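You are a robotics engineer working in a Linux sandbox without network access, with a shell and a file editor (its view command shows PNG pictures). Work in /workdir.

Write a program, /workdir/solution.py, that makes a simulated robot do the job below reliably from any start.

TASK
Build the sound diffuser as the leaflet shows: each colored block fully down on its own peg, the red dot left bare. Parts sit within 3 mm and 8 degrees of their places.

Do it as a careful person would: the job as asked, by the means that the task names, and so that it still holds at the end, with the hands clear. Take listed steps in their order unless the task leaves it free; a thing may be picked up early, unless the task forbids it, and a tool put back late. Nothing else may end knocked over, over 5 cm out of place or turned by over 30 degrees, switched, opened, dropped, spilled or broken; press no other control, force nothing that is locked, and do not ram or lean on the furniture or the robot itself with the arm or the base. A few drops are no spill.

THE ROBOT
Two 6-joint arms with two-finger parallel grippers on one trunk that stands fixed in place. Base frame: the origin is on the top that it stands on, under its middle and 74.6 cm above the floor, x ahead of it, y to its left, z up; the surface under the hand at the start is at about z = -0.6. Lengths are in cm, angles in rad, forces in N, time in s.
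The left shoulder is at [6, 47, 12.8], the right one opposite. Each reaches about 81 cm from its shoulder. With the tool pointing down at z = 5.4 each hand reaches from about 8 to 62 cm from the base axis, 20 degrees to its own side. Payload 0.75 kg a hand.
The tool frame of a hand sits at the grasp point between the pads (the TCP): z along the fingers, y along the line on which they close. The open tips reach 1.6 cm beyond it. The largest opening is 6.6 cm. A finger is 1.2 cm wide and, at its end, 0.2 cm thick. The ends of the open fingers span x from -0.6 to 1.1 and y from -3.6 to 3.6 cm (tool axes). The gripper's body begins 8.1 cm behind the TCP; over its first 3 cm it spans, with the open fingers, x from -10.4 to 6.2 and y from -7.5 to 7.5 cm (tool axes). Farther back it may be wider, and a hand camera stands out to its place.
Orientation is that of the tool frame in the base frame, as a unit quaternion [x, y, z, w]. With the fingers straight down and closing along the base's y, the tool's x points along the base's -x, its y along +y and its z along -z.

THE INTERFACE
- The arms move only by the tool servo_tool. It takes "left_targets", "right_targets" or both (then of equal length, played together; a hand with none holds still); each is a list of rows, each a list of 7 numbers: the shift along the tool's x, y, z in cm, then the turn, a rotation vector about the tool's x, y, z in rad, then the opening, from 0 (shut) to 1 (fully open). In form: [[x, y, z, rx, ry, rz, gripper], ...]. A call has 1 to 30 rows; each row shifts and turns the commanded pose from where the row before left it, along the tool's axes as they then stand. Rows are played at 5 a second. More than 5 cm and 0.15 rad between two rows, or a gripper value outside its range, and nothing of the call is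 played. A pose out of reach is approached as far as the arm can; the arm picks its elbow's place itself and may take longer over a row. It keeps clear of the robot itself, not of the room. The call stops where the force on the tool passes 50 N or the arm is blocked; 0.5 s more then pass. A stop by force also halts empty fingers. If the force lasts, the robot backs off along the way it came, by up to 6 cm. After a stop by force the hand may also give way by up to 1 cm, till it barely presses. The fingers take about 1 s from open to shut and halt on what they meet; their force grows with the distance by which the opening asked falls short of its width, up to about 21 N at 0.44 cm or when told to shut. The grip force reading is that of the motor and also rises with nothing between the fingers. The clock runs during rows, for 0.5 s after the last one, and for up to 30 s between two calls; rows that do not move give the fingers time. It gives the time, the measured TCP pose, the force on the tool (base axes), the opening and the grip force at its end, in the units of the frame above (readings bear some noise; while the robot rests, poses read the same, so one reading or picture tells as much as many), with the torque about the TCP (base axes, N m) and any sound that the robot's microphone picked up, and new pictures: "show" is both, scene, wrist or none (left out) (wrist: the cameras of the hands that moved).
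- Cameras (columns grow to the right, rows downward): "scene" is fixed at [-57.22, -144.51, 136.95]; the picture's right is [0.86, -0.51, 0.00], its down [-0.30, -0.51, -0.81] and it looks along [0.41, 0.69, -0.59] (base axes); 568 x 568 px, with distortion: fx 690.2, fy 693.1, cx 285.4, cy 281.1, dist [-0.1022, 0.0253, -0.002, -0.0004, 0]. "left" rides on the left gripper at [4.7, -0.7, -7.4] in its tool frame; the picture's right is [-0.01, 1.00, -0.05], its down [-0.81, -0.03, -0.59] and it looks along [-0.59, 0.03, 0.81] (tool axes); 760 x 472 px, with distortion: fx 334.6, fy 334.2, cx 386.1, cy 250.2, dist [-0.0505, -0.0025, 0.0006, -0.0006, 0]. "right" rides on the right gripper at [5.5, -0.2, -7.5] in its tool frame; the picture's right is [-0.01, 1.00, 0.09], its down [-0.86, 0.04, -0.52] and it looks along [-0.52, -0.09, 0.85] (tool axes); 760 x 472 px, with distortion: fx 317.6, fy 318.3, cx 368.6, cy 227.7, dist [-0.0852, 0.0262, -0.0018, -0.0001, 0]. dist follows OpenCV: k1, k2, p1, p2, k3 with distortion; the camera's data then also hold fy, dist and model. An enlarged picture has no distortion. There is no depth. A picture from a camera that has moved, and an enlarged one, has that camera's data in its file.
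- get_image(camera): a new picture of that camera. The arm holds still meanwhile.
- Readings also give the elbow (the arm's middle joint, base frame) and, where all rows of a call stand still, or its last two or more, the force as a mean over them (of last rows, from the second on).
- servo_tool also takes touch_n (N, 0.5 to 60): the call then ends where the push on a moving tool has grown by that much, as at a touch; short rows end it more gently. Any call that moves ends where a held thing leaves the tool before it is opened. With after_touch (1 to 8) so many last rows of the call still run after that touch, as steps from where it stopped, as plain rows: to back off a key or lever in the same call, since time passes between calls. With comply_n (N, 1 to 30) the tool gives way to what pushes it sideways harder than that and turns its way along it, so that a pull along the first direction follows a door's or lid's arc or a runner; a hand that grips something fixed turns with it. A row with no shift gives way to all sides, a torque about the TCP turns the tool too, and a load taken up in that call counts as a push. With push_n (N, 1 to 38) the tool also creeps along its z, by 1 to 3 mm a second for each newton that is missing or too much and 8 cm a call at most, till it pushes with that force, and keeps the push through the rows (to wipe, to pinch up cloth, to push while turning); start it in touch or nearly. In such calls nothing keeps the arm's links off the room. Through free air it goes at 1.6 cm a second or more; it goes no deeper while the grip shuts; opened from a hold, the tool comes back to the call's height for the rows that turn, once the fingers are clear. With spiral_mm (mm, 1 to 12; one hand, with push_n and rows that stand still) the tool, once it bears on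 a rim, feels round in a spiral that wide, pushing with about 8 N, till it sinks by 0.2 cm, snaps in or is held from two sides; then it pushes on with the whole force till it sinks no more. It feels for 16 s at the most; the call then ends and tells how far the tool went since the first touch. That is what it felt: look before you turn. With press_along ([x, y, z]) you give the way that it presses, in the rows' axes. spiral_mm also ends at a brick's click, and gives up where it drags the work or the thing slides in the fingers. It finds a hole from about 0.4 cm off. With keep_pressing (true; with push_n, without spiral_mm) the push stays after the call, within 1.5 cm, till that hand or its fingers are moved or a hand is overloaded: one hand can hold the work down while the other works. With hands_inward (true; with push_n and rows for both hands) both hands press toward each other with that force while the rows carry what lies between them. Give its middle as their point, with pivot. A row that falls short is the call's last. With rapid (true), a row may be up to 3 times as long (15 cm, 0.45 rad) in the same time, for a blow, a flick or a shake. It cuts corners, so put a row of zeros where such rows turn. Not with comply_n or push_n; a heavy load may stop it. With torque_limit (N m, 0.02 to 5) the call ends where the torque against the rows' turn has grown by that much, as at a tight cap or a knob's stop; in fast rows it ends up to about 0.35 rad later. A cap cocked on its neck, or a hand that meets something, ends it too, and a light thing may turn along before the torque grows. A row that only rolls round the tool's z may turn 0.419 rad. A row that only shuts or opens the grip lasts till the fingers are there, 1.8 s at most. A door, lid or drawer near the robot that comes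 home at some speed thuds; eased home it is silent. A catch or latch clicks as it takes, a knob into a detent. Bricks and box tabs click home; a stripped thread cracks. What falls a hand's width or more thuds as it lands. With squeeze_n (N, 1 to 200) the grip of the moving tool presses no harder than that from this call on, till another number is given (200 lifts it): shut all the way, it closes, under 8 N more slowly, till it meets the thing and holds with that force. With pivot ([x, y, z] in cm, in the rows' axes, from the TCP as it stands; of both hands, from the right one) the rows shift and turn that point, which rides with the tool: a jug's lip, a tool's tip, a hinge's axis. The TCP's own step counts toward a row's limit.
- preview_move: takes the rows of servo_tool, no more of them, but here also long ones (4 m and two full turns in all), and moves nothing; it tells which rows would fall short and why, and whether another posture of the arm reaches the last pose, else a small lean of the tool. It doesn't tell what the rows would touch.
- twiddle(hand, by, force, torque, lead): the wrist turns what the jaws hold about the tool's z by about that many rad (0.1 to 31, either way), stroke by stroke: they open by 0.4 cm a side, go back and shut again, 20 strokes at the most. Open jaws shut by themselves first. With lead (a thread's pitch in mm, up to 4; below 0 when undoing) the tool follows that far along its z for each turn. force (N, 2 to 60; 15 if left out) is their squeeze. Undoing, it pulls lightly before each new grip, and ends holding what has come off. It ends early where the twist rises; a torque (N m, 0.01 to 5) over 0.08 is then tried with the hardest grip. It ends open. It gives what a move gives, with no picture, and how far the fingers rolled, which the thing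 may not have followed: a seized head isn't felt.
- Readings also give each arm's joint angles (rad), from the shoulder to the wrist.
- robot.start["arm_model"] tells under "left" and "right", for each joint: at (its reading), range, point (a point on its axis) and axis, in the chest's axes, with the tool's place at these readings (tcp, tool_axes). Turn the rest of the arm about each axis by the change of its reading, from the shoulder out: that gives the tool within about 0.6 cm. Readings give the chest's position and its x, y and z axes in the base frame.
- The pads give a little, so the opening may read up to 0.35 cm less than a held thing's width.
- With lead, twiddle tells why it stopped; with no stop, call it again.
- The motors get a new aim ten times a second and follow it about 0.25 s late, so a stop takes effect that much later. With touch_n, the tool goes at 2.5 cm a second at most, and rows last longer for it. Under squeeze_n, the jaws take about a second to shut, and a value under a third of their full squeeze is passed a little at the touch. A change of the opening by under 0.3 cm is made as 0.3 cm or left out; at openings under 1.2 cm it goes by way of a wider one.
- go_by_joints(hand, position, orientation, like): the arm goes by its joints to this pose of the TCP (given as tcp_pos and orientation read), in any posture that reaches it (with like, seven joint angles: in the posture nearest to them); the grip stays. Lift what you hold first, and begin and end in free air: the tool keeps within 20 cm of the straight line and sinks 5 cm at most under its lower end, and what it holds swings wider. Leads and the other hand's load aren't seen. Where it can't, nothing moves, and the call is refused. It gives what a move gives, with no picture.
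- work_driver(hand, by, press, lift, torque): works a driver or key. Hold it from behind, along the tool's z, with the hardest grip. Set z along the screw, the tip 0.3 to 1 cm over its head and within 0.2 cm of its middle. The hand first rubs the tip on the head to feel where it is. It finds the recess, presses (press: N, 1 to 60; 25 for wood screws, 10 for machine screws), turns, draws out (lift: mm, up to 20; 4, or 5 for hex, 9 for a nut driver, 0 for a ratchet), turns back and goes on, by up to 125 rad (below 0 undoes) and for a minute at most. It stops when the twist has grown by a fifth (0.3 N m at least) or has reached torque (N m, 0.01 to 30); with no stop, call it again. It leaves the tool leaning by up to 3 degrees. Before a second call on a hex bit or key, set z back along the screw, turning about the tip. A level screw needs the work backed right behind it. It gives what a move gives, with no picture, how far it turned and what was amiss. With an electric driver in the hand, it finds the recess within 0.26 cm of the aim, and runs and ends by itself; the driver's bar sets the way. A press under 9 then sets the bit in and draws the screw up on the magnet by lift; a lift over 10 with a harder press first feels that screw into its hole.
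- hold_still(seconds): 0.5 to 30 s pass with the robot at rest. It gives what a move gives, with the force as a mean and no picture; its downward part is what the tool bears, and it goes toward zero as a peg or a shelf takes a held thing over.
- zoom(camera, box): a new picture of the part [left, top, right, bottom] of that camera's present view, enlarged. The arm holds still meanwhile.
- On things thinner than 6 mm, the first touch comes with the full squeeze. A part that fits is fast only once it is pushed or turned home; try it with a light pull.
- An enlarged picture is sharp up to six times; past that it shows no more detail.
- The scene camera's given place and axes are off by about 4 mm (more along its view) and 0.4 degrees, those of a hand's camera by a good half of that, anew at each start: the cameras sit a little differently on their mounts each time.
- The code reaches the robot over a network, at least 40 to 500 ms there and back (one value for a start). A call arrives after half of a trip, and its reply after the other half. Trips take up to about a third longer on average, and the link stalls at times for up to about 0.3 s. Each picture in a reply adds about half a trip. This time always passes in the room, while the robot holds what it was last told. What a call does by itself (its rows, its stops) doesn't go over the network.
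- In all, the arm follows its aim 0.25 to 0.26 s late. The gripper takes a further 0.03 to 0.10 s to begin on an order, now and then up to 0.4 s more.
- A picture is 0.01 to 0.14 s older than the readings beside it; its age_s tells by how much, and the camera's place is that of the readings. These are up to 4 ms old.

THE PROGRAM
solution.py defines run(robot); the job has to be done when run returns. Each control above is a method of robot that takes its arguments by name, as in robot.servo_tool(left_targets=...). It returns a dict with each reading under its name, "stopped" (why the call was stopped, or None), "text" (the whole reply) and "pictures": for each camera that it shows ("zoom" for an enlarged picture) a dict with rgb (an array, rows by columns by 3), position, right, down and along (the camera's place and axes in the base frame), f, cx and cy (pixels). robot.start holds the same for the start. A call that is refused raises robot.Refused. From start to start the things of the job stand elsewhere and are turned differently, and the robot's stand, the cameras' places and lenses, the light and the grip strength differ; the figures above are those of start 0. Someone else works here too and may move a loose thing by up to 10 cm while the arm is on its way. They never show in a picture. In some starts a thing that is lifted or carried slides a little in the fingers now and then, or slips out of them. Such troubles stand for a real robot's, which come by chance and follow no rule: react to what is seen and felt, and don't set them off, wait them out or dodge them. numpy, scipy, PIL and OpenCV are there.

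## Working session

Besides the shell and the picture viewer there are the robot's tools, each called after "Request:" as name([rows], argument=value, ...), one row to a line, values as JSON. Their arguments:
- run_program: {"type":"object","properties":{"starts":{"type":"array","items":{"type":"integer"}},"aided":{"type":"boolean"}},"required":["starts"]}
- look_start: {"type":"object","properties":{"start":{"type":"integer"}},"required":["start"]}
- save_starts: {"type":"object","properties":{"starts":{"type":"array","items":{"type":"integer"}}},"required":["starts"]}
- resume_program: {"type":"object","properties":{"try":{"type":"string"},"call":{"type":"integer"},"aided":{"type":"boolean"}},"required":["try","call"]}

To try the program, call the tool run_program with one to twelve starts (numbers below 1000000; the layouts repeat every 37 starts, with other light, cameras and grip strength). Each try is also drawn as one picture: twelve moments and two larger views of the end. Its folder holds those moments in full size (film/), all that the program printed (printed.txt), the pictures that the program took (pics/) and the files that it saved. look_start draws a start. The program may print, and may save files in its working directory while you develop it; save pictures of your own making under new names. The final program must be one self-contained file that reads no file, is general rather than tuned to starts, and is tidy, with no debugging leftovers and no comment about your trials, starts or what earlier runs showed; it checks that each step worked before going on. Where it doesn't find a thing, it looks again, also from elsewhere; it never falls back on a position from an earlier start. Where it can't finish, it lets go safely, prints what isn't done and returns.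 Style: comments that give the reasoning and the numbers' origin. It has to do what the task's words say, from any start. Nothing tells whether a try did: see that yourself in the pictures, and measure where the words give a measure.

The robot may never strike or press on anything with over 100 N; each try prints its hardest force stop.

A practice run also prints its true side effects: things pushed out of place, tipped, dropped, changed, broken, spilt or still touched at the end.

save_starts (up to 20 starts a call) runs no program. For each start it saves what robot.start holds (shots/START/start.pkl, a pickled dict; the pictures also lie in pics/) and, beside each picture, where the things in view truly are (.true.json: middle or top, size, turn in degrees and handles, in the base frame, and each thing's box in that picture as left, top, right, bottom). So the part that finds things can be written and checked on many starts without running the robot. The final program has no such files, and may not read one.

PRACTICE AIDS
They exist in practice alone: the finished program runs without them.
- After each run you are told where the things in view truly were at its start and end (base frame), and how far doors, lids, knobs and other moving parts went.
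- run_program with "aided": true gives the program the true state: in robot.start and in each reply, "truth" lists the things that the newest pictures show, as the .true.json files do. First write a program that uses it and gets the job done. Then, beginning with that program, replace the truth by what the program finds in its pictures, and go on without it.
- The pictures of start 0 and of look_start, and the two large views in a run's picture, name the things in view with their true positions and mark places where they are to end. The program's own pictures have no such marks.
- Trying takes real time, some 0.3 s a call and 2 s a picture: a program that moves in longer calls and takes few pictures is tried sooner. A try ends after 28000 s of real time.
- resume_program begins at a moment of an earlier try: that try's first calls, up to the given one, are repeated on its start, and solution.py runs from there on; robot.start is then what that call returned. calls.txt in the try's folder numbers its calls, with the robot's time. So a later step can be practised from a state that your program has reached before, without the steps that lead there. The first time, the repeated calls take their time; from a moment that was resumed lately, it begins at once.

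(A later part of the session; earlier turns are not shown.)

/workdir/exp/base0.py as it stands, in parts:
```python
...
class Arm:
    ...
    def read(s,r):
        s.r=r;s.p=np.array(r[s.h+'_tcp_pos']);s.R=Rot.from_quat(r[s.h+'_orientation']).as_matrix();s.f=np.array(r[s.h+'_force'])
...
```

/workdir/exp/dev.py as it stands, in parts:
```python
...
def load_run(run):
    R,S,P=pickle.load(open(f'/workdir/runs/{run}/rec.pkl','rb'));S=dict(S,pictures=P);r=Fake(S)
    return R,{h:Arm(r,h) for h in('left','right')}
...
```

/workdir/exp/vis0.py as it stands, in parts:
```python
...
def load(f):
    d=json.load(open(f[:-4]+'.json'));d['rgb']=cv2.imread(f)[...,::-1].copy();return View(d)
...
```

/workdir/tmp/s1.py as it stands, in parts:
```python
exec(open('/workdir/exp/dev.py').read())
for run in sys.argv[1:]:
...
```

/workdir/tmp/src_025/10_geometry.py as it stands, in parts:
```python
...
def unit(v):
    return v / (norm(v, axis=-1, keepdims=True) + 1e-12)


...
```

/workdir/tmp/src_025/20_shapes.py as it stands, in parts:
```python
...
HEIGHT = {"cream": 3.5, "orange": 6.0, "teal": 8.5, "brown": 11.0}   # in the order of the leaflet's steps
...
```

Request:
run_program(starts=[1110,1115,1118,1119,1123,1127,1130,1131], aided=true)

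```text
start 1110: the program ran to its end; ended at 1142 s after 612 calls; force stops 0; side effects: none; picture: runs/026_start1110/film.png
truly, at the start (base frame, cm): diffuser panel middle [28.8, 12.6, 1.1], turned -94.0 degrees; cream block middle [19.9, 28.8, 1.2], turned -176.0 degrees; cream block middle [11.6, -16.9, 1.2], turned 76.0 degrees; cream block middle [20.1, -1.4, 1.2], turned -49.0 degrees; cream block middle [8.4, 24.0, 1.2], turned 35.0 degrees; orange block middle [25.4, -12.4, 2.4], turned 157.0 degrees; orange block middle [37.1, -16.8, 2.4], turned -110.0 degrees; orange block middle [30.7, -7.2, 2.4], turned 96.0 degrees; orange block middle [28.2, 39.8, 2.4], turned 71.0 degrees; teal block middle [44.2, 11.9, 3.7], turned -168.0 degrees; teal block middle [50.4, -18.1, 3.7], turned -102.0 degrees; teal block middle [43.8, 27.8, 3.7], turned -64.0 degrees; teal block middle [46.1, 35.0, 3.7], turned -62.0 degrees; brown block middle [47.7, 19.8, 4.9], turned -7.0 degrees; brown block middle [37.0, -6.9, 4.9], turned -150.0 degrees; brown block middle [43.2, -2.5, 4.9], turned -108.0 degrees
truly, at the end (base frame, cm): diffuser panel middle [28.8, 12.5, 1.1], turned -94.0 degrees; cream block middle [22.7, 19.4, 3.3], turned -94.0 degrees; cream block middle [26.2, 6.2, 3.3], turned 86.0 degrees; cream block middle [35.4, 14.3, 3.3], turned -4.0 degrees; cream block middle [30.8, 10.2, 3.3], turned -4.0 degrees; orange block middle [26.7, 14.8, 4.5], turned -4.0 degrees; orange block middle [34.8, 5.6, 4.5], turned 86.0 degrees; orange block middle [22.1, 10.8, 4.5], turned 176.0 degrees; orange block middle [31.3, 18.9, 4.5], turned -4.0 degrees; teal block middle [22.4, 15.2, 5.8], turned 176.0 degrees; teal block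 middle [30.5, 5.9, 5.8], turned -94.0 degrees; teal block middle [26.4, 10.6, 5.8], turned 86.0 degrees; teal block middle [35.6, 18.6, 5.8], turned -4.0 degrees; brown block middle [35.1, 10.0, 7.1], turned -4.0 degrees; brown block middle [31.1, 14.5, 7.1], turned 86.0 degrees; brown block middle [27.0, 19.1, 7.1], turned -4.0 degrees
Looking again: the cream block is not where it was
Looking again: stopped in row 6 (right hand): the held thing left the tool; the commanded pose is now the measured one
The diffuser is built.
views 177 real 1276 cpu 91

start 1115: the program ran to its end; ended at 1160 s after 790 calls; force stops 0; side effects: none; picture: runs/026_start1115/film.png
truly, at the start (base frame, cm): diffuser panel middle [19.2, 7.7, 1.0], turned -151.0 degrees; cream block middle [9.1, 25.9, 1.1], turned -99.0 degrees; cream block middle [29.7, -9.9, 1.1], turned 23.0 degrees; cream block middle [19.5, -11.0, 1.1], turned 138.0 degrees; cream block middle [19.4, 26.4, 1.1], turned 142.0 degrees; orange block middle [31.3, 30.4, 2.3], turned 18.0 degrees; orange block middle [42.5, 15.5, 2.3], turned -31.0 degrees; orange block middle [39.4, -1.8, 2.3], turned -97.0 degrees; orange block middle [33.1, 20.3, 2.3], turned -110.0 degrees; teal block middle [41.3, -11.6, 3.5], turned 97.0 degrees; teal block middle [39.1, -21.7, 3.5], turned 26.0 degrees; teal block middle [46.5, -0.7, 3.5], turned 167.0 degrees; teal block middle [34.8, 43.0, 3.5], turned -10.0 degrees; brown block middle [39.1, 22.9, 4.8], turned 16.0 degrees; brown block middle [44.6, 9.0, 4.8], turned -74.0 degrees; brown block middle [49.7, -15.4, 4.8], turned 169.0 degrees
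truly, at the end (base frame, cm): diffuser panel middle [19.2, 7.7, 1.0], turned -151.0 degrees; cream block middle [18.4, 4.8, 3.2], turned -61.0 degrees; cream block middle [24.2, 3.1, 3.2], turned -61.0 degrees; cream block middle [21.7, 16.5, 3.2], turned -61.0 degrees; cream block middle [12.6, 6.4, 3.3], turned -151.0 degrees; orange block middle [14.2, 12.3, 4.5], turned -61.0 degrees; orange block middle [16.8, -1.0, 4.5], turned -151.0 degrees; orange block middle [25.8, 9.0, 4.5], turned -61.0 degrees; orange block middle [20.0, 10.6, 4.4], turned -151.0 degrees; teal block middle [28.0, 5.2, 5.6], turned 119.0 degrees; teal block middle [14.7, 2.6, 5.7], turned -151.0 degrees; teal block middle [18.0, 14.4, 5.7], turned 29.0 degrees; teal block middle [16.3, 8.5, 5.7], turned -60.0 degrees; brown block middle [22.1, 6.9, 6.9], turned 29.0 degrees; brown block middle [23.8, 12.7, 6.9], turned 119.0 degrees; brown block middle [20.5, 1.0, 6.9], turned -151.0 degrees
The diffuser is built.
views 179 real 1261 cpu 86

start 1118: the program ran to its end; ended at 1082 s after 646 calls; force stops 0; side effects: none; picture: runs/026_start1118/film.png
truly, at the start (base frame, cm): diffuser panel middle [42.8, 4.8, 0.9], turned -104.0 degrees; cream block middle [22.2, 13.4, 1.0], turned 65.0 degrees; cream block middle [22.2, -15.4, 1.0], turned 88.0 degrees; cream block middle [16.7, -10.4, 1.0], turned -104.0 degrees; cream block middle [28.6, 21.2, 1.0], turned -119.0 degrees; orange block middle [46.5, -21.2, 2.3], turned -73.0 degrees; orange block middle [28.5, -25.7, 2.3], turned 109.0 degrees; orange block middle [34.1, -16.2, 2.3], turned -2.0 degrees; orange block middle [53.3, 32.1, 2.3], turned 143.0 degrees; teal block middle [47.7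, -12.4, 3.6], turned -63.0 degrees; teal block middle [37.1, 24.3, 3.6], turned 173.0 degrees; teal block middle [41.2, -10.0, 3.6], turned -102.0 degrees; teal block middle [53.9, -26.9, 3.6], turned 155.0 degrees; brown block middle [41.2, 31.6, 5.0], turned -136.0 degrees; brown block middle [31.1, 31.8, 5.0], turned -2.0 degrees; brown block middle [48.9, 20.5, 5.0], turned -164.0 degrees
truly, at the end (base frame, cm): diffuser panel middle [42.3, 5.0, 0.9], turned -103.0 degrees; cream block middle [37.2, 13.3, 3.2], turned 77.0 degrees; cream block middle [38.5, -1.1, 3.2], turned -103.0 degrees; cream block middle [49.5, 5.7, 3.2], turned -13.0 degrees; cream block middle [44.0, 2.3, 3.2], turned 166.0 degrees; orange block middle [35.1, 4.3, 4.6], turned 167.0 degrees; orange block middle [47.4, -3.2, 4.5], turned 167.0 degrees; orange block middle [40.6, 7.8, 4.5], turned 77.0 degrees; orange block middle [46.1, 11.2, 4.5], turned -103.0 degrees; teal block middle [36.2, 8.8, 5.9], turned -102.0 degrees; teal block middle [39.6, 3.3, 5.9], turned 78.0 degrees; teal block middle [50.5, 10.2, 5.9], turned -104.0 degrees; teal block middle [43.0, -2.1, 5.9], turned 167.0 degrees; brown block middle [45.0, 6.8, 7.2], turned 77.0 degrees; brown block middle [48.4, 1.3, 7.2], turned 167.0 degrees; brown block middle [41.6, 12.2, 7.2], turned 77.0 degrees
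Looking again: the cream block is not where it was
The diffuser is built.
views 175 real 1336 cpu 84

start 1119: the program ran to its end; ended at 1343 s after 673 calls; force stops 0; side effects: none; picture: runs/026_start1119/film.png
truly, at the start (base frame, cm): diffuser panel middle [18.8, 6.2, 0.8], turned 95.0 degrees; cream block middle [1.9, 14.3, 0.9], turned 98.0 degrees; cream block middle [24.7, -22.5, 0.9], turned 5.0 degrees; cream block middle [23.8, -8.8, 0.9], turned 132.0 degrees; cream block middle [6.1, 26.0, 0.9], turned -126.0 degrees; orange block middle [14.8, 25.7, 2.3], turned 151.0 degrees; orange block middle [17.7, -23.8, 2.3], turned -176.0 degrees; orange block middle [27.8, 26.6, 2.3], turned -80.0 degrees; orange block middle [23.8, 33.2, 2.3], turned -40.0 degrees; teal block middle [31.0, -8.3, 3.6], turned -70.0 degrees; teal block middle [43.3, -17.8, 3.6], turned 129.0 degrees; teal block middle [50.5, -20.2, 3.6], turned -32.0 degrees; teal block middle [32.2, 32.7, 3.6], turned -10.0 degrees; brown block middle [31.4, -15.2, 5.0], turned 76.0 degrees; brown block middle [40.2, 23.3, 5.0], turned -66.0 degrees; brown block middle [39.4, -9.1, 5.0], turned -76.0 degrees
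truly, at the end (base frame, cm): diffuser panel middle [18.7, 6.1, 0.8], turned 95.0 degrees; cream block middle [12.0, 3.2, 3.2], turned -85.0 degrees; cream block middle [16.2, 8.1, 3.2], turned 95.0 degrees; cream block middle [20.4, 13.2, 3.2], turned -175.0 degrees; orange block middle [11.2, 12.3, 4.6], turned 95.0 degrees; orange block middle [25.4, 8.9, 4.6], turned 5.0 degrees; orange block middle [17.0, -1.0, 4.5], turned 5.0 degrees; orange block middle [21.2, 4.0, 4.6], turned -85.0 degrees; teal block middle [25.8, 4.3, 5.9], turned 94.0 degrees; teal block middle [12.4, -1.5, 5.9], turned -175.0 degrees; teal block middle [20.8, 8.6, 5.9], turned 95.0 degrees; teal block middle [15.8, 12.8, 5.9], turned -85.0 degrees; brown block middle [16.6, 3.5, 7.2], turned 95.0 degrees; brown block middle [11.6, 7.8, 7.2], turned -175.0 degrees; brown block middle [21.6, -0.6, 7.2], turned 5.0 degrees; small tube middle [29.2, -36.8, 3.4], turned -87.0 degrees
The diffuser is built.
views 180 real 1464 cpu 95

start 1123: the program ran to its end; ended at 929 s after 567 calls; force stops 0; side effects: none; picture: runs/026_start1123/film.png
truly, at the start (base frame, cm): diffuser panel middle [29.3, 13.7, 1.4], turned -88.0 degrees; cream block middle [12.8, 11.3, 1.5], turned -24.0 degrees; cream block middle [9.8, -1.7, 1.5], turned 109.0 degrees; cream block middle [5.3, 33.4, 1.5], turned -171.0 degrees; orange block middle [15.2, 27.6, 2.7], turned -173.0 degrees; orange block middle [37.3, -2.8, 2.7], turned -75.0 degrees; orange block middle [27.7, -10.8, 2.7], turned -7.0 degrees; orange block middle [22.6, 41.1, 2.7], turned -7.0 degrees; teal block middle [40.9, -18.1, 3.9], turned 135.0 degrees; teal block middle [15.4, -10.8, 3.9], turned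 105.0 degrees; teal block middle [40.2, -8.4, 3.9], turned -106.0 degrees; teal block middle [26.3, -2.6, 3.9], turned -121.0 degrees; brown block middle [42.8, 15.9, 5.0], turned 26.0 degrees; brown block middle [40.9, 32.6, 5.0], turned -103.0 degrees; brown block middle [33.2, 32.0, 5.0], turned -87.0 degrees; tube shield middle [26.9, -22.0, 2.6], turned -107.0 degrees
truly, at the end (base frame, cm): diffuser panel middle [29.3, 13.7, 1.4], turned -88.0 degrees; cream block middle [31.4, 11.7, 3.5], turned 91.0 degrees; cream block middle [35.3, 15.9, 3.5], turned 92.0 degrees; cream block middle [27.4, 7.5, 3.5], turned -88.0 degrees; cream block middle [23.0, 19.6, 3.5], turned -178.0 degrees; orange block middle [35.6, 7.8, 4.7], turned 92.0 degrees; orange block middle [23.2, 11.4, 4.7], turned -88.0 degrees; orange block middle [31.2, 19.9, 4.7], turned -178.0 degrees; orange block middle [27.2, 15.7, 4.7], turned -88.0 degrees; teal block middle [31.5, 7.6, 5.9], turned 2.0 degrees; teal block middle [27.3, 11.6, 5.9], turned -178.0 degrees; teal block middle [23.1, 15.6, 5.9], turned -89.0 degrees; teal block middle [35.2, 20.0, 5.9], turned 1.0 degrees; brown block middle [27.1, 19.8, 7.0], turned 92.0 degrees; brown block middle [31.2, 15.8, 7.1], turned -178.0 degrees; brown block middle [35.5, 11.8, 7.0], turned -178.0 degrees
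The diffuser is built.
views 168 real 1071 cpu 87

start 1127: the program ran to its end; ended at 1150 s after 725 calls; force stops 2, the hardest at 50 N; side effects: none; picture: runs/026_start1127/film.png
truly, at the start (base frame, cm): diffuser panel middle [33.5, 12.3, 1.4], turned 165.0 degrees; cream block middle [16.5, 29.2, 1.5], turned -101.0 degrees; cream block middle [10.3, -8.3, 1.5], turned -169.0 degrees; cream block middle [13.3, 8.1, 1.5], turned 127.0 degrees; cream block middle [9.7, 31.8, 1.5], turned -171.0 degrees; orange block middle [27.7, 30.8, 2.9], turned -165.0 degrees; orange block middle [25.5, -11.8, 2.9], turned -63.0 degrees; orange block middle [31.2, -4.6, 2.9], turned -95.0 degrees; orange block middle [32.0, 40.4, 2.9], turned 140.0 degrees; teal block middle [37.7, 29.6, 4.2], turned -91.0 degrees; teal block middle [36.1, -17.2, 4.2], turned 158.0 degrees; teal block middle [45.1, -2.8, 4.2], turned 86.0 degrees; teal block middle [44.7, -10.6, 4.2], turned -139.0 degrees; brown block middle [44.3, 27.6, 5.5], turned -114.0 degrees; brown block middle [41.7, 43.5, 5.5], turned -101.0 degrees; brown block middle [38.1, -6.4, 5.5], turned -90.0 degrees
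truly, at the end (base frame, cm): diffuser panel middle [33.5, 12.3, 1.4], turned 164.0 degrees; cream block middle [33.9, 5.1, 3.8], turned 165.0 degrees; cream block middle [30.7, 10.7, 3.8], turned 75.0 degrees; cream block middle [27.5, 16.4, 3.8], turned -16.0 degrees; cream block middle [41.9, 17.0, 4.0], turned 75.0 degrees; orange block middle [25.1, 7.5, 5.1], turned 74.0 degrees; orange block middle [36.3, 13.9, 5.1], turned -15.0 degrees; orange block middle [39.5, 8.3, 5.1], turned -106.0 degrees; orange block middle [33.1, 19.6, 5.1], turned 74.0 degrees; teal block middle [26.3, 12.0, 6.5], turned 165.0 degrees; teal block middle [31.9, 15.1, 6.4], turned -105.0 degrees; teal block middle [37.5, 18.4, 6.5], turned -16.0 degrees; teal block middle [38.3, 3.8, 6.5], turned 164.0 degrees; brown block middle [35.0, 9.5, 7.8], turned 74.0 degrees; brown block middle [29.4, 6.3, 7.8], turned 74.0 degrees; brown block middle [40.7, 12.7, 7.8], turned -16.0 degrees
The diffuser is built.
views 171 real 1255 cpu 95

start 1130: the program ran to its end; ended at 1521 s after 856 calls; force stops 0; side effects: none; picture: runs/026_start1130/film.png
truly, at the start (base frame, cm): diffuser panel middle [38.8, 8.2, 1.6], turned -87.0 degrees; cream block middle [12.0, 9.9, 1.7], turned 152.0 degrees; cream block middle [7.8, -7.4, 1.7], turned 103.0 degrees; cream block middle [29.0, -8.8, 1.7], turned -40.0 degrees; cream block middle [34.1, 37.7, 1.7], turned -78.0 degrees; orange block middle [27.6, 22.7, 3.0], turned -148.0 degrees; orange block middle [31.7, -19.5, 3.0], turned -108.0 degrees; orange block middle [34.5, -12.6, 3.0], turned -87.0 degrees; orange block middle [48.1, 32.5, 3.0], turned -103.0 degrees; teal block middle [37.5, 25.0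, 4.2], turned -114.0 degrees; teal block middle [41.0, -22.3, 4.2], turned 18.0 degrees; teal block middle [42.9, -14.2, 4.2], turned 132.0 degrees; teal block middle [47.6, -19.8, 4.2], turned 168.0 degrees; brown block middle [47.7, 23.7, 5.5], turned 5.0 degrees; brown block middle [42.0, 30.1, 5.5], turned 91.0 degrees; brown block middle [46.8, -7.9, 5.5], turned -62.0 degrees
truly, at the end (base frame, cm): diffuser panel middle [38.8, 8.2, 1.6], turned -86.0 degrees; cream block middle [45.0, 10.7, 4.0], turned 4.0 degrees; cream block middle [37.1, 1.6, 3.8], turned 94.0 degrees; cream block middle [32.0, 14.2, 3.8], turned -177.0 degrees; cream block middle [41.1, 6.2, 3.8], turned -177.0 degrees; orange block middle [40.6, 14.7, 5.1], turned -176.0 degrees; orange block middle [32.5, 5.6, 5.1], turned 93.0 degrees; orange block middle [45.6, 2.1, 5.1], turned -85.0 degrees; orange block middle [36.5, 10.1, 5.1], turned 94.0 degrees; teal block middle [44.8, 15.0, 6.3], turned -176.0 degrees; teal block middle [32.3, 9.9, 6.3], turned -177.0 degrees; teal block middle [41.4, 1.9, 6.4], turned -176.0 degrees; teal block middle [36.9, 5.9, 6.4], turned -87.0 degrees; brown block middle [40.9, 10.4, 7.6], turned 94.0 degrees; brown block middle [36.3, 14.5, 7.6], turned -176.0 degrees; brown block middle [45.4, 6.4, 7.6], turned -176.0 degrees
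The diffuser is built.
views 177 real 1601 cpu 89

start 1131: the program ran to its end; ended at 1450 s after 793 calls; force stops 0; side effects: none; picture: runs/026_start1131/film.png
truly, at the start (base frame, cm): diffuser panel middle [31.9, 10.8, 1.0], turned 2.0 degrees; cream block middle [27.0, 31.4, 1.1], turned -79.0 degrees; cream block middle [19.4, -17.6, 1.1], turned -75.0 degrees; cream block middle [16.0, 1.1, 1.1], turned -113.0 degrees; cream block middle [15.0, 31.0, 1.1], turned 32.0 degrees; orange block middle [39.8, -6.0, 2.4], turned -90.0 degrees; orange block middle [33.6, -14.7, 2.4], turned -146.0 degrees; orange block middle [33.6, -4.7, 2.4], turned -92.0 degrees; orange block middle [51.1, 33.7, 2.4], turned 66.0 degrees; teal block middle [48.3, -7.9, 3.7], turned 2.0 degrees; teal block middle [53.2, 21.9, 3.7], turned -98.0 degrees; teal block middle [40.5, -13.6, 3.7], turned -99.0 degrees; teal block middle [31.8, 39.0, 3.7], turned 147.0 degrees; brown block middle [34.1, 27.4, 5.0], turned 170.0 degrees; brown block middle [52.3, -26.9, 5.0], turned -22.0 degrees; brown block middle [38.6, 32.5, 5.0], turned -131.0 degrees
truly, at the end (base frame, cm): diffuser panel middle [31.9, 10.7, 1.0], turned 2.0 degrees; cream block middle [29.4, 17.4, 3.4], turned 2.0 degrees; cream block middle [25.3, 3.7, 3.3], turned 2.0 degrees; cream block middle [38.7, 8.7, 3.3], turned 92.0 degrees; cream block middle [34.0, 13.1, 3.3], turned -88.0 degrees; orange block middle [34.3, 4.1, 4.6], turned -178.0 degrees; orange block middle [29.7, 8.4, 4.6], turned 2.0 degrees; orange block middle [25.0, 12.7, 4.6], turned 92.0 degrees; orange block middle [38.4, 17.7, 4.6], turned 92.0 degrees; teal block middle [24.9, 17.2, 5.9],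 turned 2.0 degrees; teal block middle [34.2, 8.6, 5.9], turned -88.0 degrees; teal block middle [29.8, 3.8, 5.9], turned -178.0 degrees; teal block middle [38.6, 13.2, 5.9], turned -88.0 degrees; brown block middle [29.6, 12.9, 7.2], turned -88.0 degrees; brown block middle [25.3, 8.2, 7.3], turned 92.0 degrees; brown block middle [33.9, 17.5, 7.2], turned -88.0 degrees
Looking again: the orange block is not where it was
The diffuser is built.
views 175 real 1442 cpu 93
```

```bash
cd /workdir; python3 tmp/chk.py runs/026_*; cat tmp/chk.py; grep -E '!!|miss \[|stopped|out of reach' runs/026_*/trace.txt | cut -c1-260; grep -c PRESS runs/026_*/trace.txt
```

```text
026_start1110 15 CBOTTOBCOTCB.CTO OK worst 0.16 teal[2 1] maxz 0.02 tilt [0, 0, 0] top3 [0.13 0.15 0.16]
026_start1115 15 CBOTTOBCOTCB.CTO OK worst 0.13 cream[3 1] maxz 0.11 tilt [2, 2, 3] top3 [0.11 0.12 0.13]
026_start1118 15 CBOTTOBCOTCB.CTO OK worst 0.10 cream[0 0] maxz 0.04 tilt [1, 1, 1] top3 [0.09 0.1  0.1 ]
026_start1119 15 CBOTTOBCOTCB.CTO OK worst 0.14 orange[2 0] maxz 0.09 tilt [1, 1, 2] top3 [0.11 0.14 0.14]
026_start1123 15 CBOTTOBCOTCB.CTO OK worst 0.10 orange[2 0] maxz 0.05 tilt [0, 0, 3] top3 [0.07 0.1  0.1 ]
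026_start1127 15 CBOTTOBCOTCB.CTO OK worst 0.27 cream[0 0] maxz 0.26 tilt [1, 1, 4] top3 [0.11 0.14 0.27]
026_start1130 15 CBOTTOBCOTCB.CTO OK worst 0.23 cream[1 3] maxz 0.20 tilt [1, 2, 3] top3 [0.13 0.15 0.23]
026_start1131 15 CBOTTOBCOTCB.CTO OK worst 0.13 orange[2 0] maxz 0.09 tilt [1, 1, 4] top3 [0.1  0.11 0.13]
"""end errors from the logged truth of aided runs"""
import sys,pickle,numpy as np
H={"cream":3.5,"orange":6.0,"teal":8.5,"brown":11.0}
def judge(name,p,yaw,B,s=None):
    P=np.array([b[1] for b in B]);best=None
    for s_ in ([s] if s else np.arange(.9,1.1,.002)):
        for dy in (-.4,-.2,0,.2,.4):
            a=np.radians(yaw+dy);R=np.array([[np.cos(a),-np.sin(a)],[np.sin(a),np.cos(a)]]);L=(P[:,:2]-p[:2])@R
            c=np.round(L/(4.3*s_)+1.5);e=np.c_[L-(c-1.5)*4.3*s_,P[:,2]-p[2]-np.array([(0.45+H[b[0]]/2)*s_ for b in B])]
            k=np.minimum(np.linalg.norm(e,axis=1),.4).sum()
            if best is None or k<best[0]: best=(k,c,e,s_)
    _,c,e,s=best;n=np.linalg.norm(e,axis=1);d={tuple(int(x) for x in k):b[0][0].upper() for k,b in zip(c,B)}
    chart=''.join(d.get((i,j),'.') for i in range(4) for j in range(4));i=n.argmax()
    print(name,len(B),chart,'OK' if chart=='CBOTTOBCOTCB.CTO' and n.max()<.3 else 'CHECK','worst %.2f %s%s'%(n.max(),B[i][0],c[i].astype(int)),'maxz %.2f'%e[:,2].max(),'tilt',sorted(b[2] for b in B)[-3:],'top3',np.sort(n)[-3:].round(2))
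if __name__=='__main__':
  for run in sys.argv[1:]:
    F,TR=pickle.load(open(f'{run}/more.pkl','rb'));T=max([TR[k] for k in sorted(TR)[-3:]][::-1],key=lambda t:sum('block' in x['name'] for x in t))
    p=[x for x in T if 'diffuser' in x['name']][0]
    judge(run[5:],np.array(p['centre']),p['yaw'],[(x['name'].split()[0],x['centre'],x['tilt']) for x in T if x['name'].split()[0] in H and 'block' in x['name']],p['size'][0]/19.8)
runs/026_start1110/trace.txt:  !! take the cream block is not where it was
runs/026_start1110/trace.txt:  miss [  0.14 -15.91  -2.8    1.45   1.91 -54.04] way [-0.16 15.84 11.  ] stopped in row 6 (right hand): the held thing left the tool; the commanded pose is now the
runs/026_start1110/trace.txt:  !! insert stopped in row 6 (right hand): the held thing left the tool; the commanded pose is now the
runs/026_start1110/trace.txt:  !! insert stopped in row 6 (right hand): the held thing left the tool; the commanded pose is now the
runs/026_start1118/trace.txt:  !! take the cream block is not where it was
runs/026_start1127/trace.txt:  push 0.44/2/4 0.40/6/16 0.38/11/21 0.38/16/28 0.37/19/30 0.35/22/38 0.46/2/0 drift 0.98 1.7 False stopped in row 1 (left hand): the force on the tool passed its limit at 50 N (th
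runs/026_start1127/trace.txt:  push 0.70/4/-1 0.50/7/4 0.30/11/11 0.29/16/19 0.37/19/25 0.37/22/30 0.37/25/34 0.37/2/0 drift 0.98 1.5 False stopped in row 1 (left hand): the force on the tool passed its limit at 50 N (th
runs/026_start1131/trace.txt:  !! take the orange block is not where it was
runs/026_start1110/trace.txt:2
runs/026_start1115/trace.txt:10
runs/026_start1118/trace.txt:5
runs/026_start1119/trace.txt:5
runs/026_start1123/trace.txt:2
runs/026_start1127/trace.txt:7
runs/026_start1130/trace.txt:14
runs/026_start1131/trace.txt:12
```

View /workdir/runs/026_start1119/film.png

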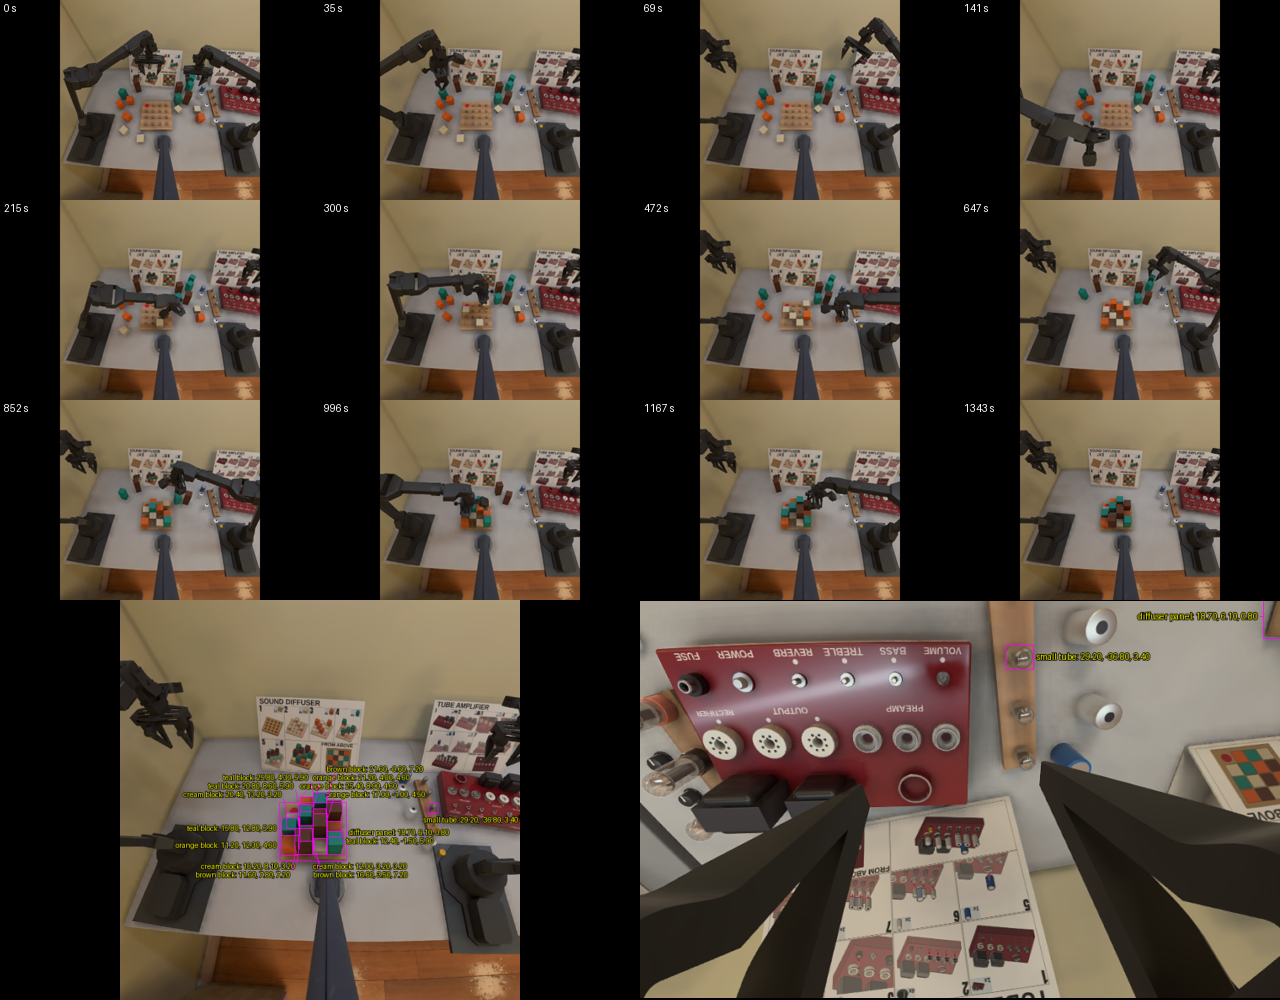

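```bash
cd /workdir && cat > tmp/pr.py <<'E'
"""story of one cell with the truth"""
import sys,pickle,re,numpy as np
H={"cream":3.5,"orange":6.0,"teal":8.5,"brown":11.0}
run,cell=sys.argv[1],eval(sys.argv[2]);F,T=pickle.load(open(f'runs/{run}/more.pkl','rb'))
def tr(n):
    t=T[n];p=[x for x in t if 'diffuser' in x['name']]
    if not p: return ''
    p=p[0];s=p['size'][0]/19.8;a=np.radians(p['yaw']);R=np.array([[np.cos(a),-np.sin(a)],[np.sin(a),np.cos(a)]]);c=p['centre'][:2]+R@(np.array(cell)-1.5)*4.3*s
    for b in t:
        k=b['name'].split()[0]
        if k in H and np.linalg.norm(b['centre'][:2]-c)<1.5: return 'TRUE %s z %.2f tilt %d panel %s'%((b['centre'][:2]-c).round(2),b['centre'][2]-p['centre'][2]-(.45+H[k]/2)*s,b['tilt'],p['centre'][:2])
on=False;last=None
for l in open(f'runs/{run}/trace.txt').read().splitlines():
    if l.startswith(('MOVE','PRESS')): on=str(cell) in l
    if l[0]=='v':
        n=int(l.split()[0][1:]);t=tr(n)
        if t and last and not on and t.split('tilt')[1][:3]!=last.split('tilt')[1][:3]: print('   later',n,t)
        if t and (last or on): last=t
    elif on: print(l[:170],(n,tr(n)) if 'onpeg' in l else '')
E
python3 tmp/pr.py 026_start1127 '(0,0)'; python3 tmp/pr.py 026_start1130 '(1,3)'; python3 tmp/pr.py 026_start1131 '(1,3)' | tail -8; python3 tmp/pr.py 026_start1115 '(3,1)'
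```

```text
MOVE left cream loose [ 9.6 31.9 -0.4] -> (0, 0) [41.8 17.1  1.8] lean 30 cost 5.6 w 5.57 
  push 0.92/6/11 0.85/10/13 0.78/15/20 0.67/17/19 0.50/19/25 0.41/22/28 0.25/24/34 drift 0.51 1.0 False  
  onpeg True [ 0.12 0.02 0.63 -3.46 -13.97 -0.06] (46, 'TRUE [-0.32  0.04] z 0.56 tilt 14 panel [33.5, 12.3]')
PRESS cream (0, 0) 
  >> stops so far: 1, the hardest at 50 N 
  push 0.44/2/4 0.40/6/16 0.38/11/21 0.38/16/28 0.37/19/30 0.35/22/38 0.46/2/0 drift 0.98 1.7 False stopped in row 1 (left hand): the force on the tool passed its limit a 
  onpeg True [ 0.11 0. 0.6 -2.8 -12.03 -0.09] (47, 'TRUE [-0.32  0.04] z 0.56 tilt 13 panel [33.5, 12.3]')
PRESS cream (0, 0) 
  >> stops so far: 2, the hardest at 50 N 
  push 0.70/4/-1 0.50/7/4 0.30/11/11 0.29/16/19 0.37/19/25 0.37/22/30 0.37/25/34 0.37/2/0 drift 0.98 1.5 False stopped in row 1 (left hand): the force on the tool passed  
  onpeg True [ 0. -0.15 0.17 0.93 0.02 0.11] (48, 'TRUE [-0.   -0.01] z 0.26 tilt 4 panel [33.5, 12.3]')
MOVE left cream loose [12.5  9.8 -0.1] -> (1, 3) [45.6 10.8  2. ] lean 20 cost 1.2 w 5.29 
  push 0.82/5/13 0.72/10/15 0.66/14/20 0.50/17/24 0.42/19/24 0.09/20/25 -0.03/23/26 -0.15/25/34 drift 0.31 0.8 False  
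  onpeg True [-0. -0.02 0.31 -1.19 -0.82 -0.04] (30, 'TRUE [-0.23  0.12] z 0.30 tilt 8 panel [38.8, 8.2]')
PRESS cream (1, 3) 
  push 0.26/3/12 0.25/7/17 0.25/12/23 0.25/15/23 0.23/18/27 0.17/21/32 0.15/24/32 0.15/27/36 0.13/30/39 drift 0.21 0.6 True  
  onpeg True [-0.22 -0.05 0.01 -0.57 0.34 0.23] (31, 'TRUE [-0.13  0.02] z 0.20 tilt 4 panel [38.8, 8.2]')
PRESS cream (1, 3) 
  push 0.13/4/8 0.11/8/13 0.11/13/21 0.11/16/20 0.11/19/27 0.11/22/26 0.12/25/30 0.12/28/35 drift 0.23 0.5 True  
  onpeg True [-0.1 -0.01 0.22 -0.15 0.49 0.18] (32, 'TRUE [-0.13  0.02] z 0.20 tilt 4 panel [38.8, 8.2]')
   later 79 TRUE [-0.13  0.02] z 0.20 tilt 3 panel [38.8, 8.2]
  push 0.83/5/15 0.73/9/15 0.70/14/20 0.67/17/23 0.59/19/25 0.56/21/27 0.49/24/30 0.28/24/28 drift 0.07 0.4 False  
  onpeg True [-0.03 0.04 0.27 -0.21 0.14 -0.19] (50, 'TRUE [-0.11  0.01] z 0.19 tilt 1 panel [31.9, 10.8]')
PRESS cream (1, 3) 
  push 0.35/2/9 0.33/6/15 0.28/11/18 0.22/15/25 0.22/18/32 0.22/21/31 0.23/24/36 0.23/27/36 0.23/30/40 0.23/33/42 drift 0.23 0.5 False  
  onpeg True [-0.04 -0. 0.2 -0.2 4.36 0.03] (51, 'TRUE [0.09 0.01] z 0.09 tilt 5 panel [31.9, 10.8]')
PRESS cream (1, 3) 
  push 0.38/3/4 0.21/6/13 0.21/11/19 0.21/16/24 0.21/19/27 0.21/22/30 0.21/25/36 0.20/28/37 0.20/31/40 0.20/34/42 drift 0.21 0.5 False  
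  onpeg True [-0.03 -0.03 0.16 -0.47 3.59 0.09] (52, 'TRUE [ 0.09 -0.09] z 0.09 tilt 4 panel [31.9, 10.8]')
MOVE left cream loose [19.9 26.4 -0.8] -> (3, 1) [13.2  6.4  1.3] lean 20 cost 1.6 w 6.60 
  push 0.77/5/14 0.75/10/16 0.59/13/22 0.59/16/19 0.58/19/21 0.51/22/23 0.33/23/26 0.15/24/29 drift 0.29 0.4 False  
  onpeg True [-0.07 -0. 0.46 -4.13 7.73 0.35] (39, 'TRUE [0.25 0.14] z 0.31 tilt 9 panel [19.2, 7.7]')
PRESS cream (3, 1) 
  push 0.54/2/4 0.41/6/10 0.39/11/16 0.39/16/22 0.37/18/25 0.27/20/27 0.21/23/28 0.19/25/31 0.17/28/31 0.12/31/35 drift 0.25 0.8 True  
  onpeg True [ 0. 0.02 0.13 2.23 1.27 -0.36] (40, 'TRUE [ 0.05 -0.06] z 0.11 tilt 3 panel [19.2, 7.7]')
```

```bash
cd /workdir && grep -n -B1 -A14 '^PADS' src/*.py | cut -c1-170; cat > tmp/pr2.py <<'E'
exec(open('/workdir/exp/dev.py').read())
import re
for run in sys.argv[1:]:
    F,T=pickle.load(open(f'{run}/more.pkl','rb'));R=pickle.load(open(f'{run}/rec.pkl','rb'))[0]
    def tr(n,cell):
        t=T[n];p=[x for x in t if 'diffuser' in x['name']]
        if not p: return None
        p=p[0];s=p['size'][0]/19.8;a=np.radians(p['yaw']);Q=np.array([[np.cos(a),-np.sin(a)],[np.sin(a),np.cos(a)]]);c=p['centre'][:2]+Q@(np.array(cell)-1.5)*4.3*s
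        for b in t:
            k=b['name'].split()[0]
            if k in HEIGHT and norm(b['centre'][:2]-c)<1.5: return b['centre'][2]-p['centre'][2]-(.45+HEIGHT[k]/2)*s,b['tilt']
    L=open(f'{run}/trace.txt').read().splitlines();L=[l for l in L if '>>' not in l]
    for i,l in enumerate(L):
        if l.startswith('PRESS') and 'push' in L[i+1] and 'onpeg' in L[i+3] and 'onpeg' in L[i-1]:
            cell=eval(l[l.find('('):]);n=int(L[i+2].split()[0][1:]);a,b=tr(n-1,cell),tr(n,cell);k=l.split()[1]
            if not a or not b: continue
            tool=R[n]['tool'];h=HEIGHT[k]*R[n]['scale'];ex=unit(tool[:2,0]);ey=unit(tool[:2,1])
            def top(l):
                v=np.array(l[l.find('[')+1:-1].split(),float);o=v[:2]+np.array([v[4],-v[3]])/57.3*h;return '%5.2f %5.2f z%5.2f'%(o@ex,o@ey,v[2])
            last=[t for t in L[i+1].split() if t.count('/')==2][-1]
            if b[1]>=2 or b[0]>.14: print(run[-4:],k[0],'lean %3.0f'%np.degrees(np.arcsin(tool[2,0])),top(L[i-1]),'T %.2f/%2d ->'%a,top(L[i+3]),'T %.2f/%d'%b,last)
            else: print('good',file=sys.stderr)
E
python3 tmp/pr2.py runs/025_* runs/026_* 2>tmp/err; wc -l tmp/err
```

```text
src/20_shapes.py-15-FULL_OPENING = 6.6
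src/20_shapes.py:16:PADS = np.array([0.4, 0, 1.6])     # in tool axes: the fingers touch with their very tips
src/20_shapes.py-17-COLOURS = ["cream", "orange", "teal", "brown", "wood", "red", "pale", "tinted"]
src/20_shapes.py-18-CORNERS = np.array(list(itertools.product((-1, 1), repeat=3)))
src/20_shapes.py-19-SQUARE = np.array([(-1, -1, 0), (1, -1, 0), (1, 1, 0), (-1, 1, 0)]) / 2
src/20_shapes.py-20-
src/20_shapes.py-21-
src/20_shapes.py-22-def cell_place(cell, z=0.0):
src/20_shapes.py-23-    return np.array([(cell[0] - 1.5) * PITCH, (cell[1] - 1.5) * PITCH, z])
src/20_shapes.py-24-
src/20_shapes.py-25-
src/20_shapes.py-26-class Shape:
src/20_shapes.py-27-    """What a rigid thing looks like.
src/20_shapes.py-28-
src/20_shapes.py-29-    edges: rows of (start, end, normal of one face, normal of the other face)
src/20_shapes.py-30-    spots: (point, normal, colour) on its faces
1092 c lean  10  0.71 -0.00 z 0.52 T 0.53/12 -> -0.09 -0.01 z 0.14 T 0.13/3 0.04/28/34
1092 o lean  10 -0.33 -0.02 z 0.10 T 0.15/ 3 -> -0.31 -0.03 z 0.11 T 0.15/3 0.04/30/31
1092 o lean  10 -0.08 -1.02 z 0.50 T 0.45/10 -> -0.02  0.41 z 0.15 T 0.15/4 0.14/29/29
1092 t lean  10  0.17 -0.31 z 0.09 T 0.16/ 2 -> -0.25  0.04 z 0.06 T 0.06/2 0.05/30/23
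1092 b lean   9 -0.00  0.33 z 0.00 T 0.07/ 2 -> -0.37 -0.01 z 0.03 T 0.07/2 0.04/28/33
rt22 c lean  10 -0.11 -0.03 z 0.15 T 0.23/ 3 -> -0.14 -0.04 z 0.11 T 0.13/4 0.18/34/37
rt22 c lean  10  0.60 -0.00 z 0.44 T 0.43/10 ->  0.04 -0.11 z 0.15 T 0.13/2 0.22/36/34
1115 c lean  10 -0.40  0.04 z 0.27 T 0.21/ 8 -> -0.34  0.04 z 0.22 T 0.21/7 0.25/30/41
1115 c lean  10  0.02  0.47 z 0.46 T 0.31/ 9 -> -0.14  0.01 z 0.13 T 0.11/3 0.12/31/35
1115 t lean  10  0.29 -0.19 z 0.13 T 0.02/ 2 -> -0.01  0.14 z 0.07 T 0.02/2 0.12/28/25
1119 b lean  10 -0.02  0.28 z 0.17 T 0.10/ 2 -> -0.01  0.34 z 0.09 T 0.10/2 0.10/30/35
1123 o lean   9 -0.32  0.02 z 0.12 T 0.12/ 4 -> -0.23  0.01 z 0.13 T 0.02/3 0.14/28/25
1127 c lean  19 -0.82 -0.02 z 0.63 T 0.56/14 -> -0.69  0.01 z 0.60 T 0.56/13 0.46/2/0
1127 c lean  19 -0.69  0.01 z 0.60 T 0.56/13 ->  0.06  0.20 z 0.17 T 0.26/4 0.37/2/0
1130 c lean  19 -0.05 -0.06 z 0.31 T 0.30/ 8 -> -0.20  0.00 z 0.01 T 0.20/4 0.13/30/39
1130 c lean  20 -0.20  0.00 z 0.01 T 0.20/ 4 -> -0.07 -0.00 z 0.22 T 0.20/4 0.12/28/35
1130 o lean  10  0.02 -0.68 z 0.22 T 0.25/ 7 -> -0.14  0.00 z 0.08 T 0.05/2 0.05/29/32
1130 t lean  10 -0.12 -0.55 z 0.19 T 0.20/ 5 -> -0.25  0.15 z 0.11 T 0.10/2 0.09/30/28
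1131 c lean  10  0.02  0.05 z 0.27 T 0.19/ 1 -> -0.24  0.00 z 0.20 T 0.09/5 0.23/33/42
1131 c lean  10 -0.24  0.01 z 0.20 T 0.09/ 5 -> -0.20 -0.01 z 0.16 T 0.09/4 0.20/34/42
1131 t lean  10 -0.44 -0.05 z 0.06 T 0.06/ 3 -> -0.47 -0.06 z-0.00 T 0.06/3 0.07/27/42
87 tmp/err
```

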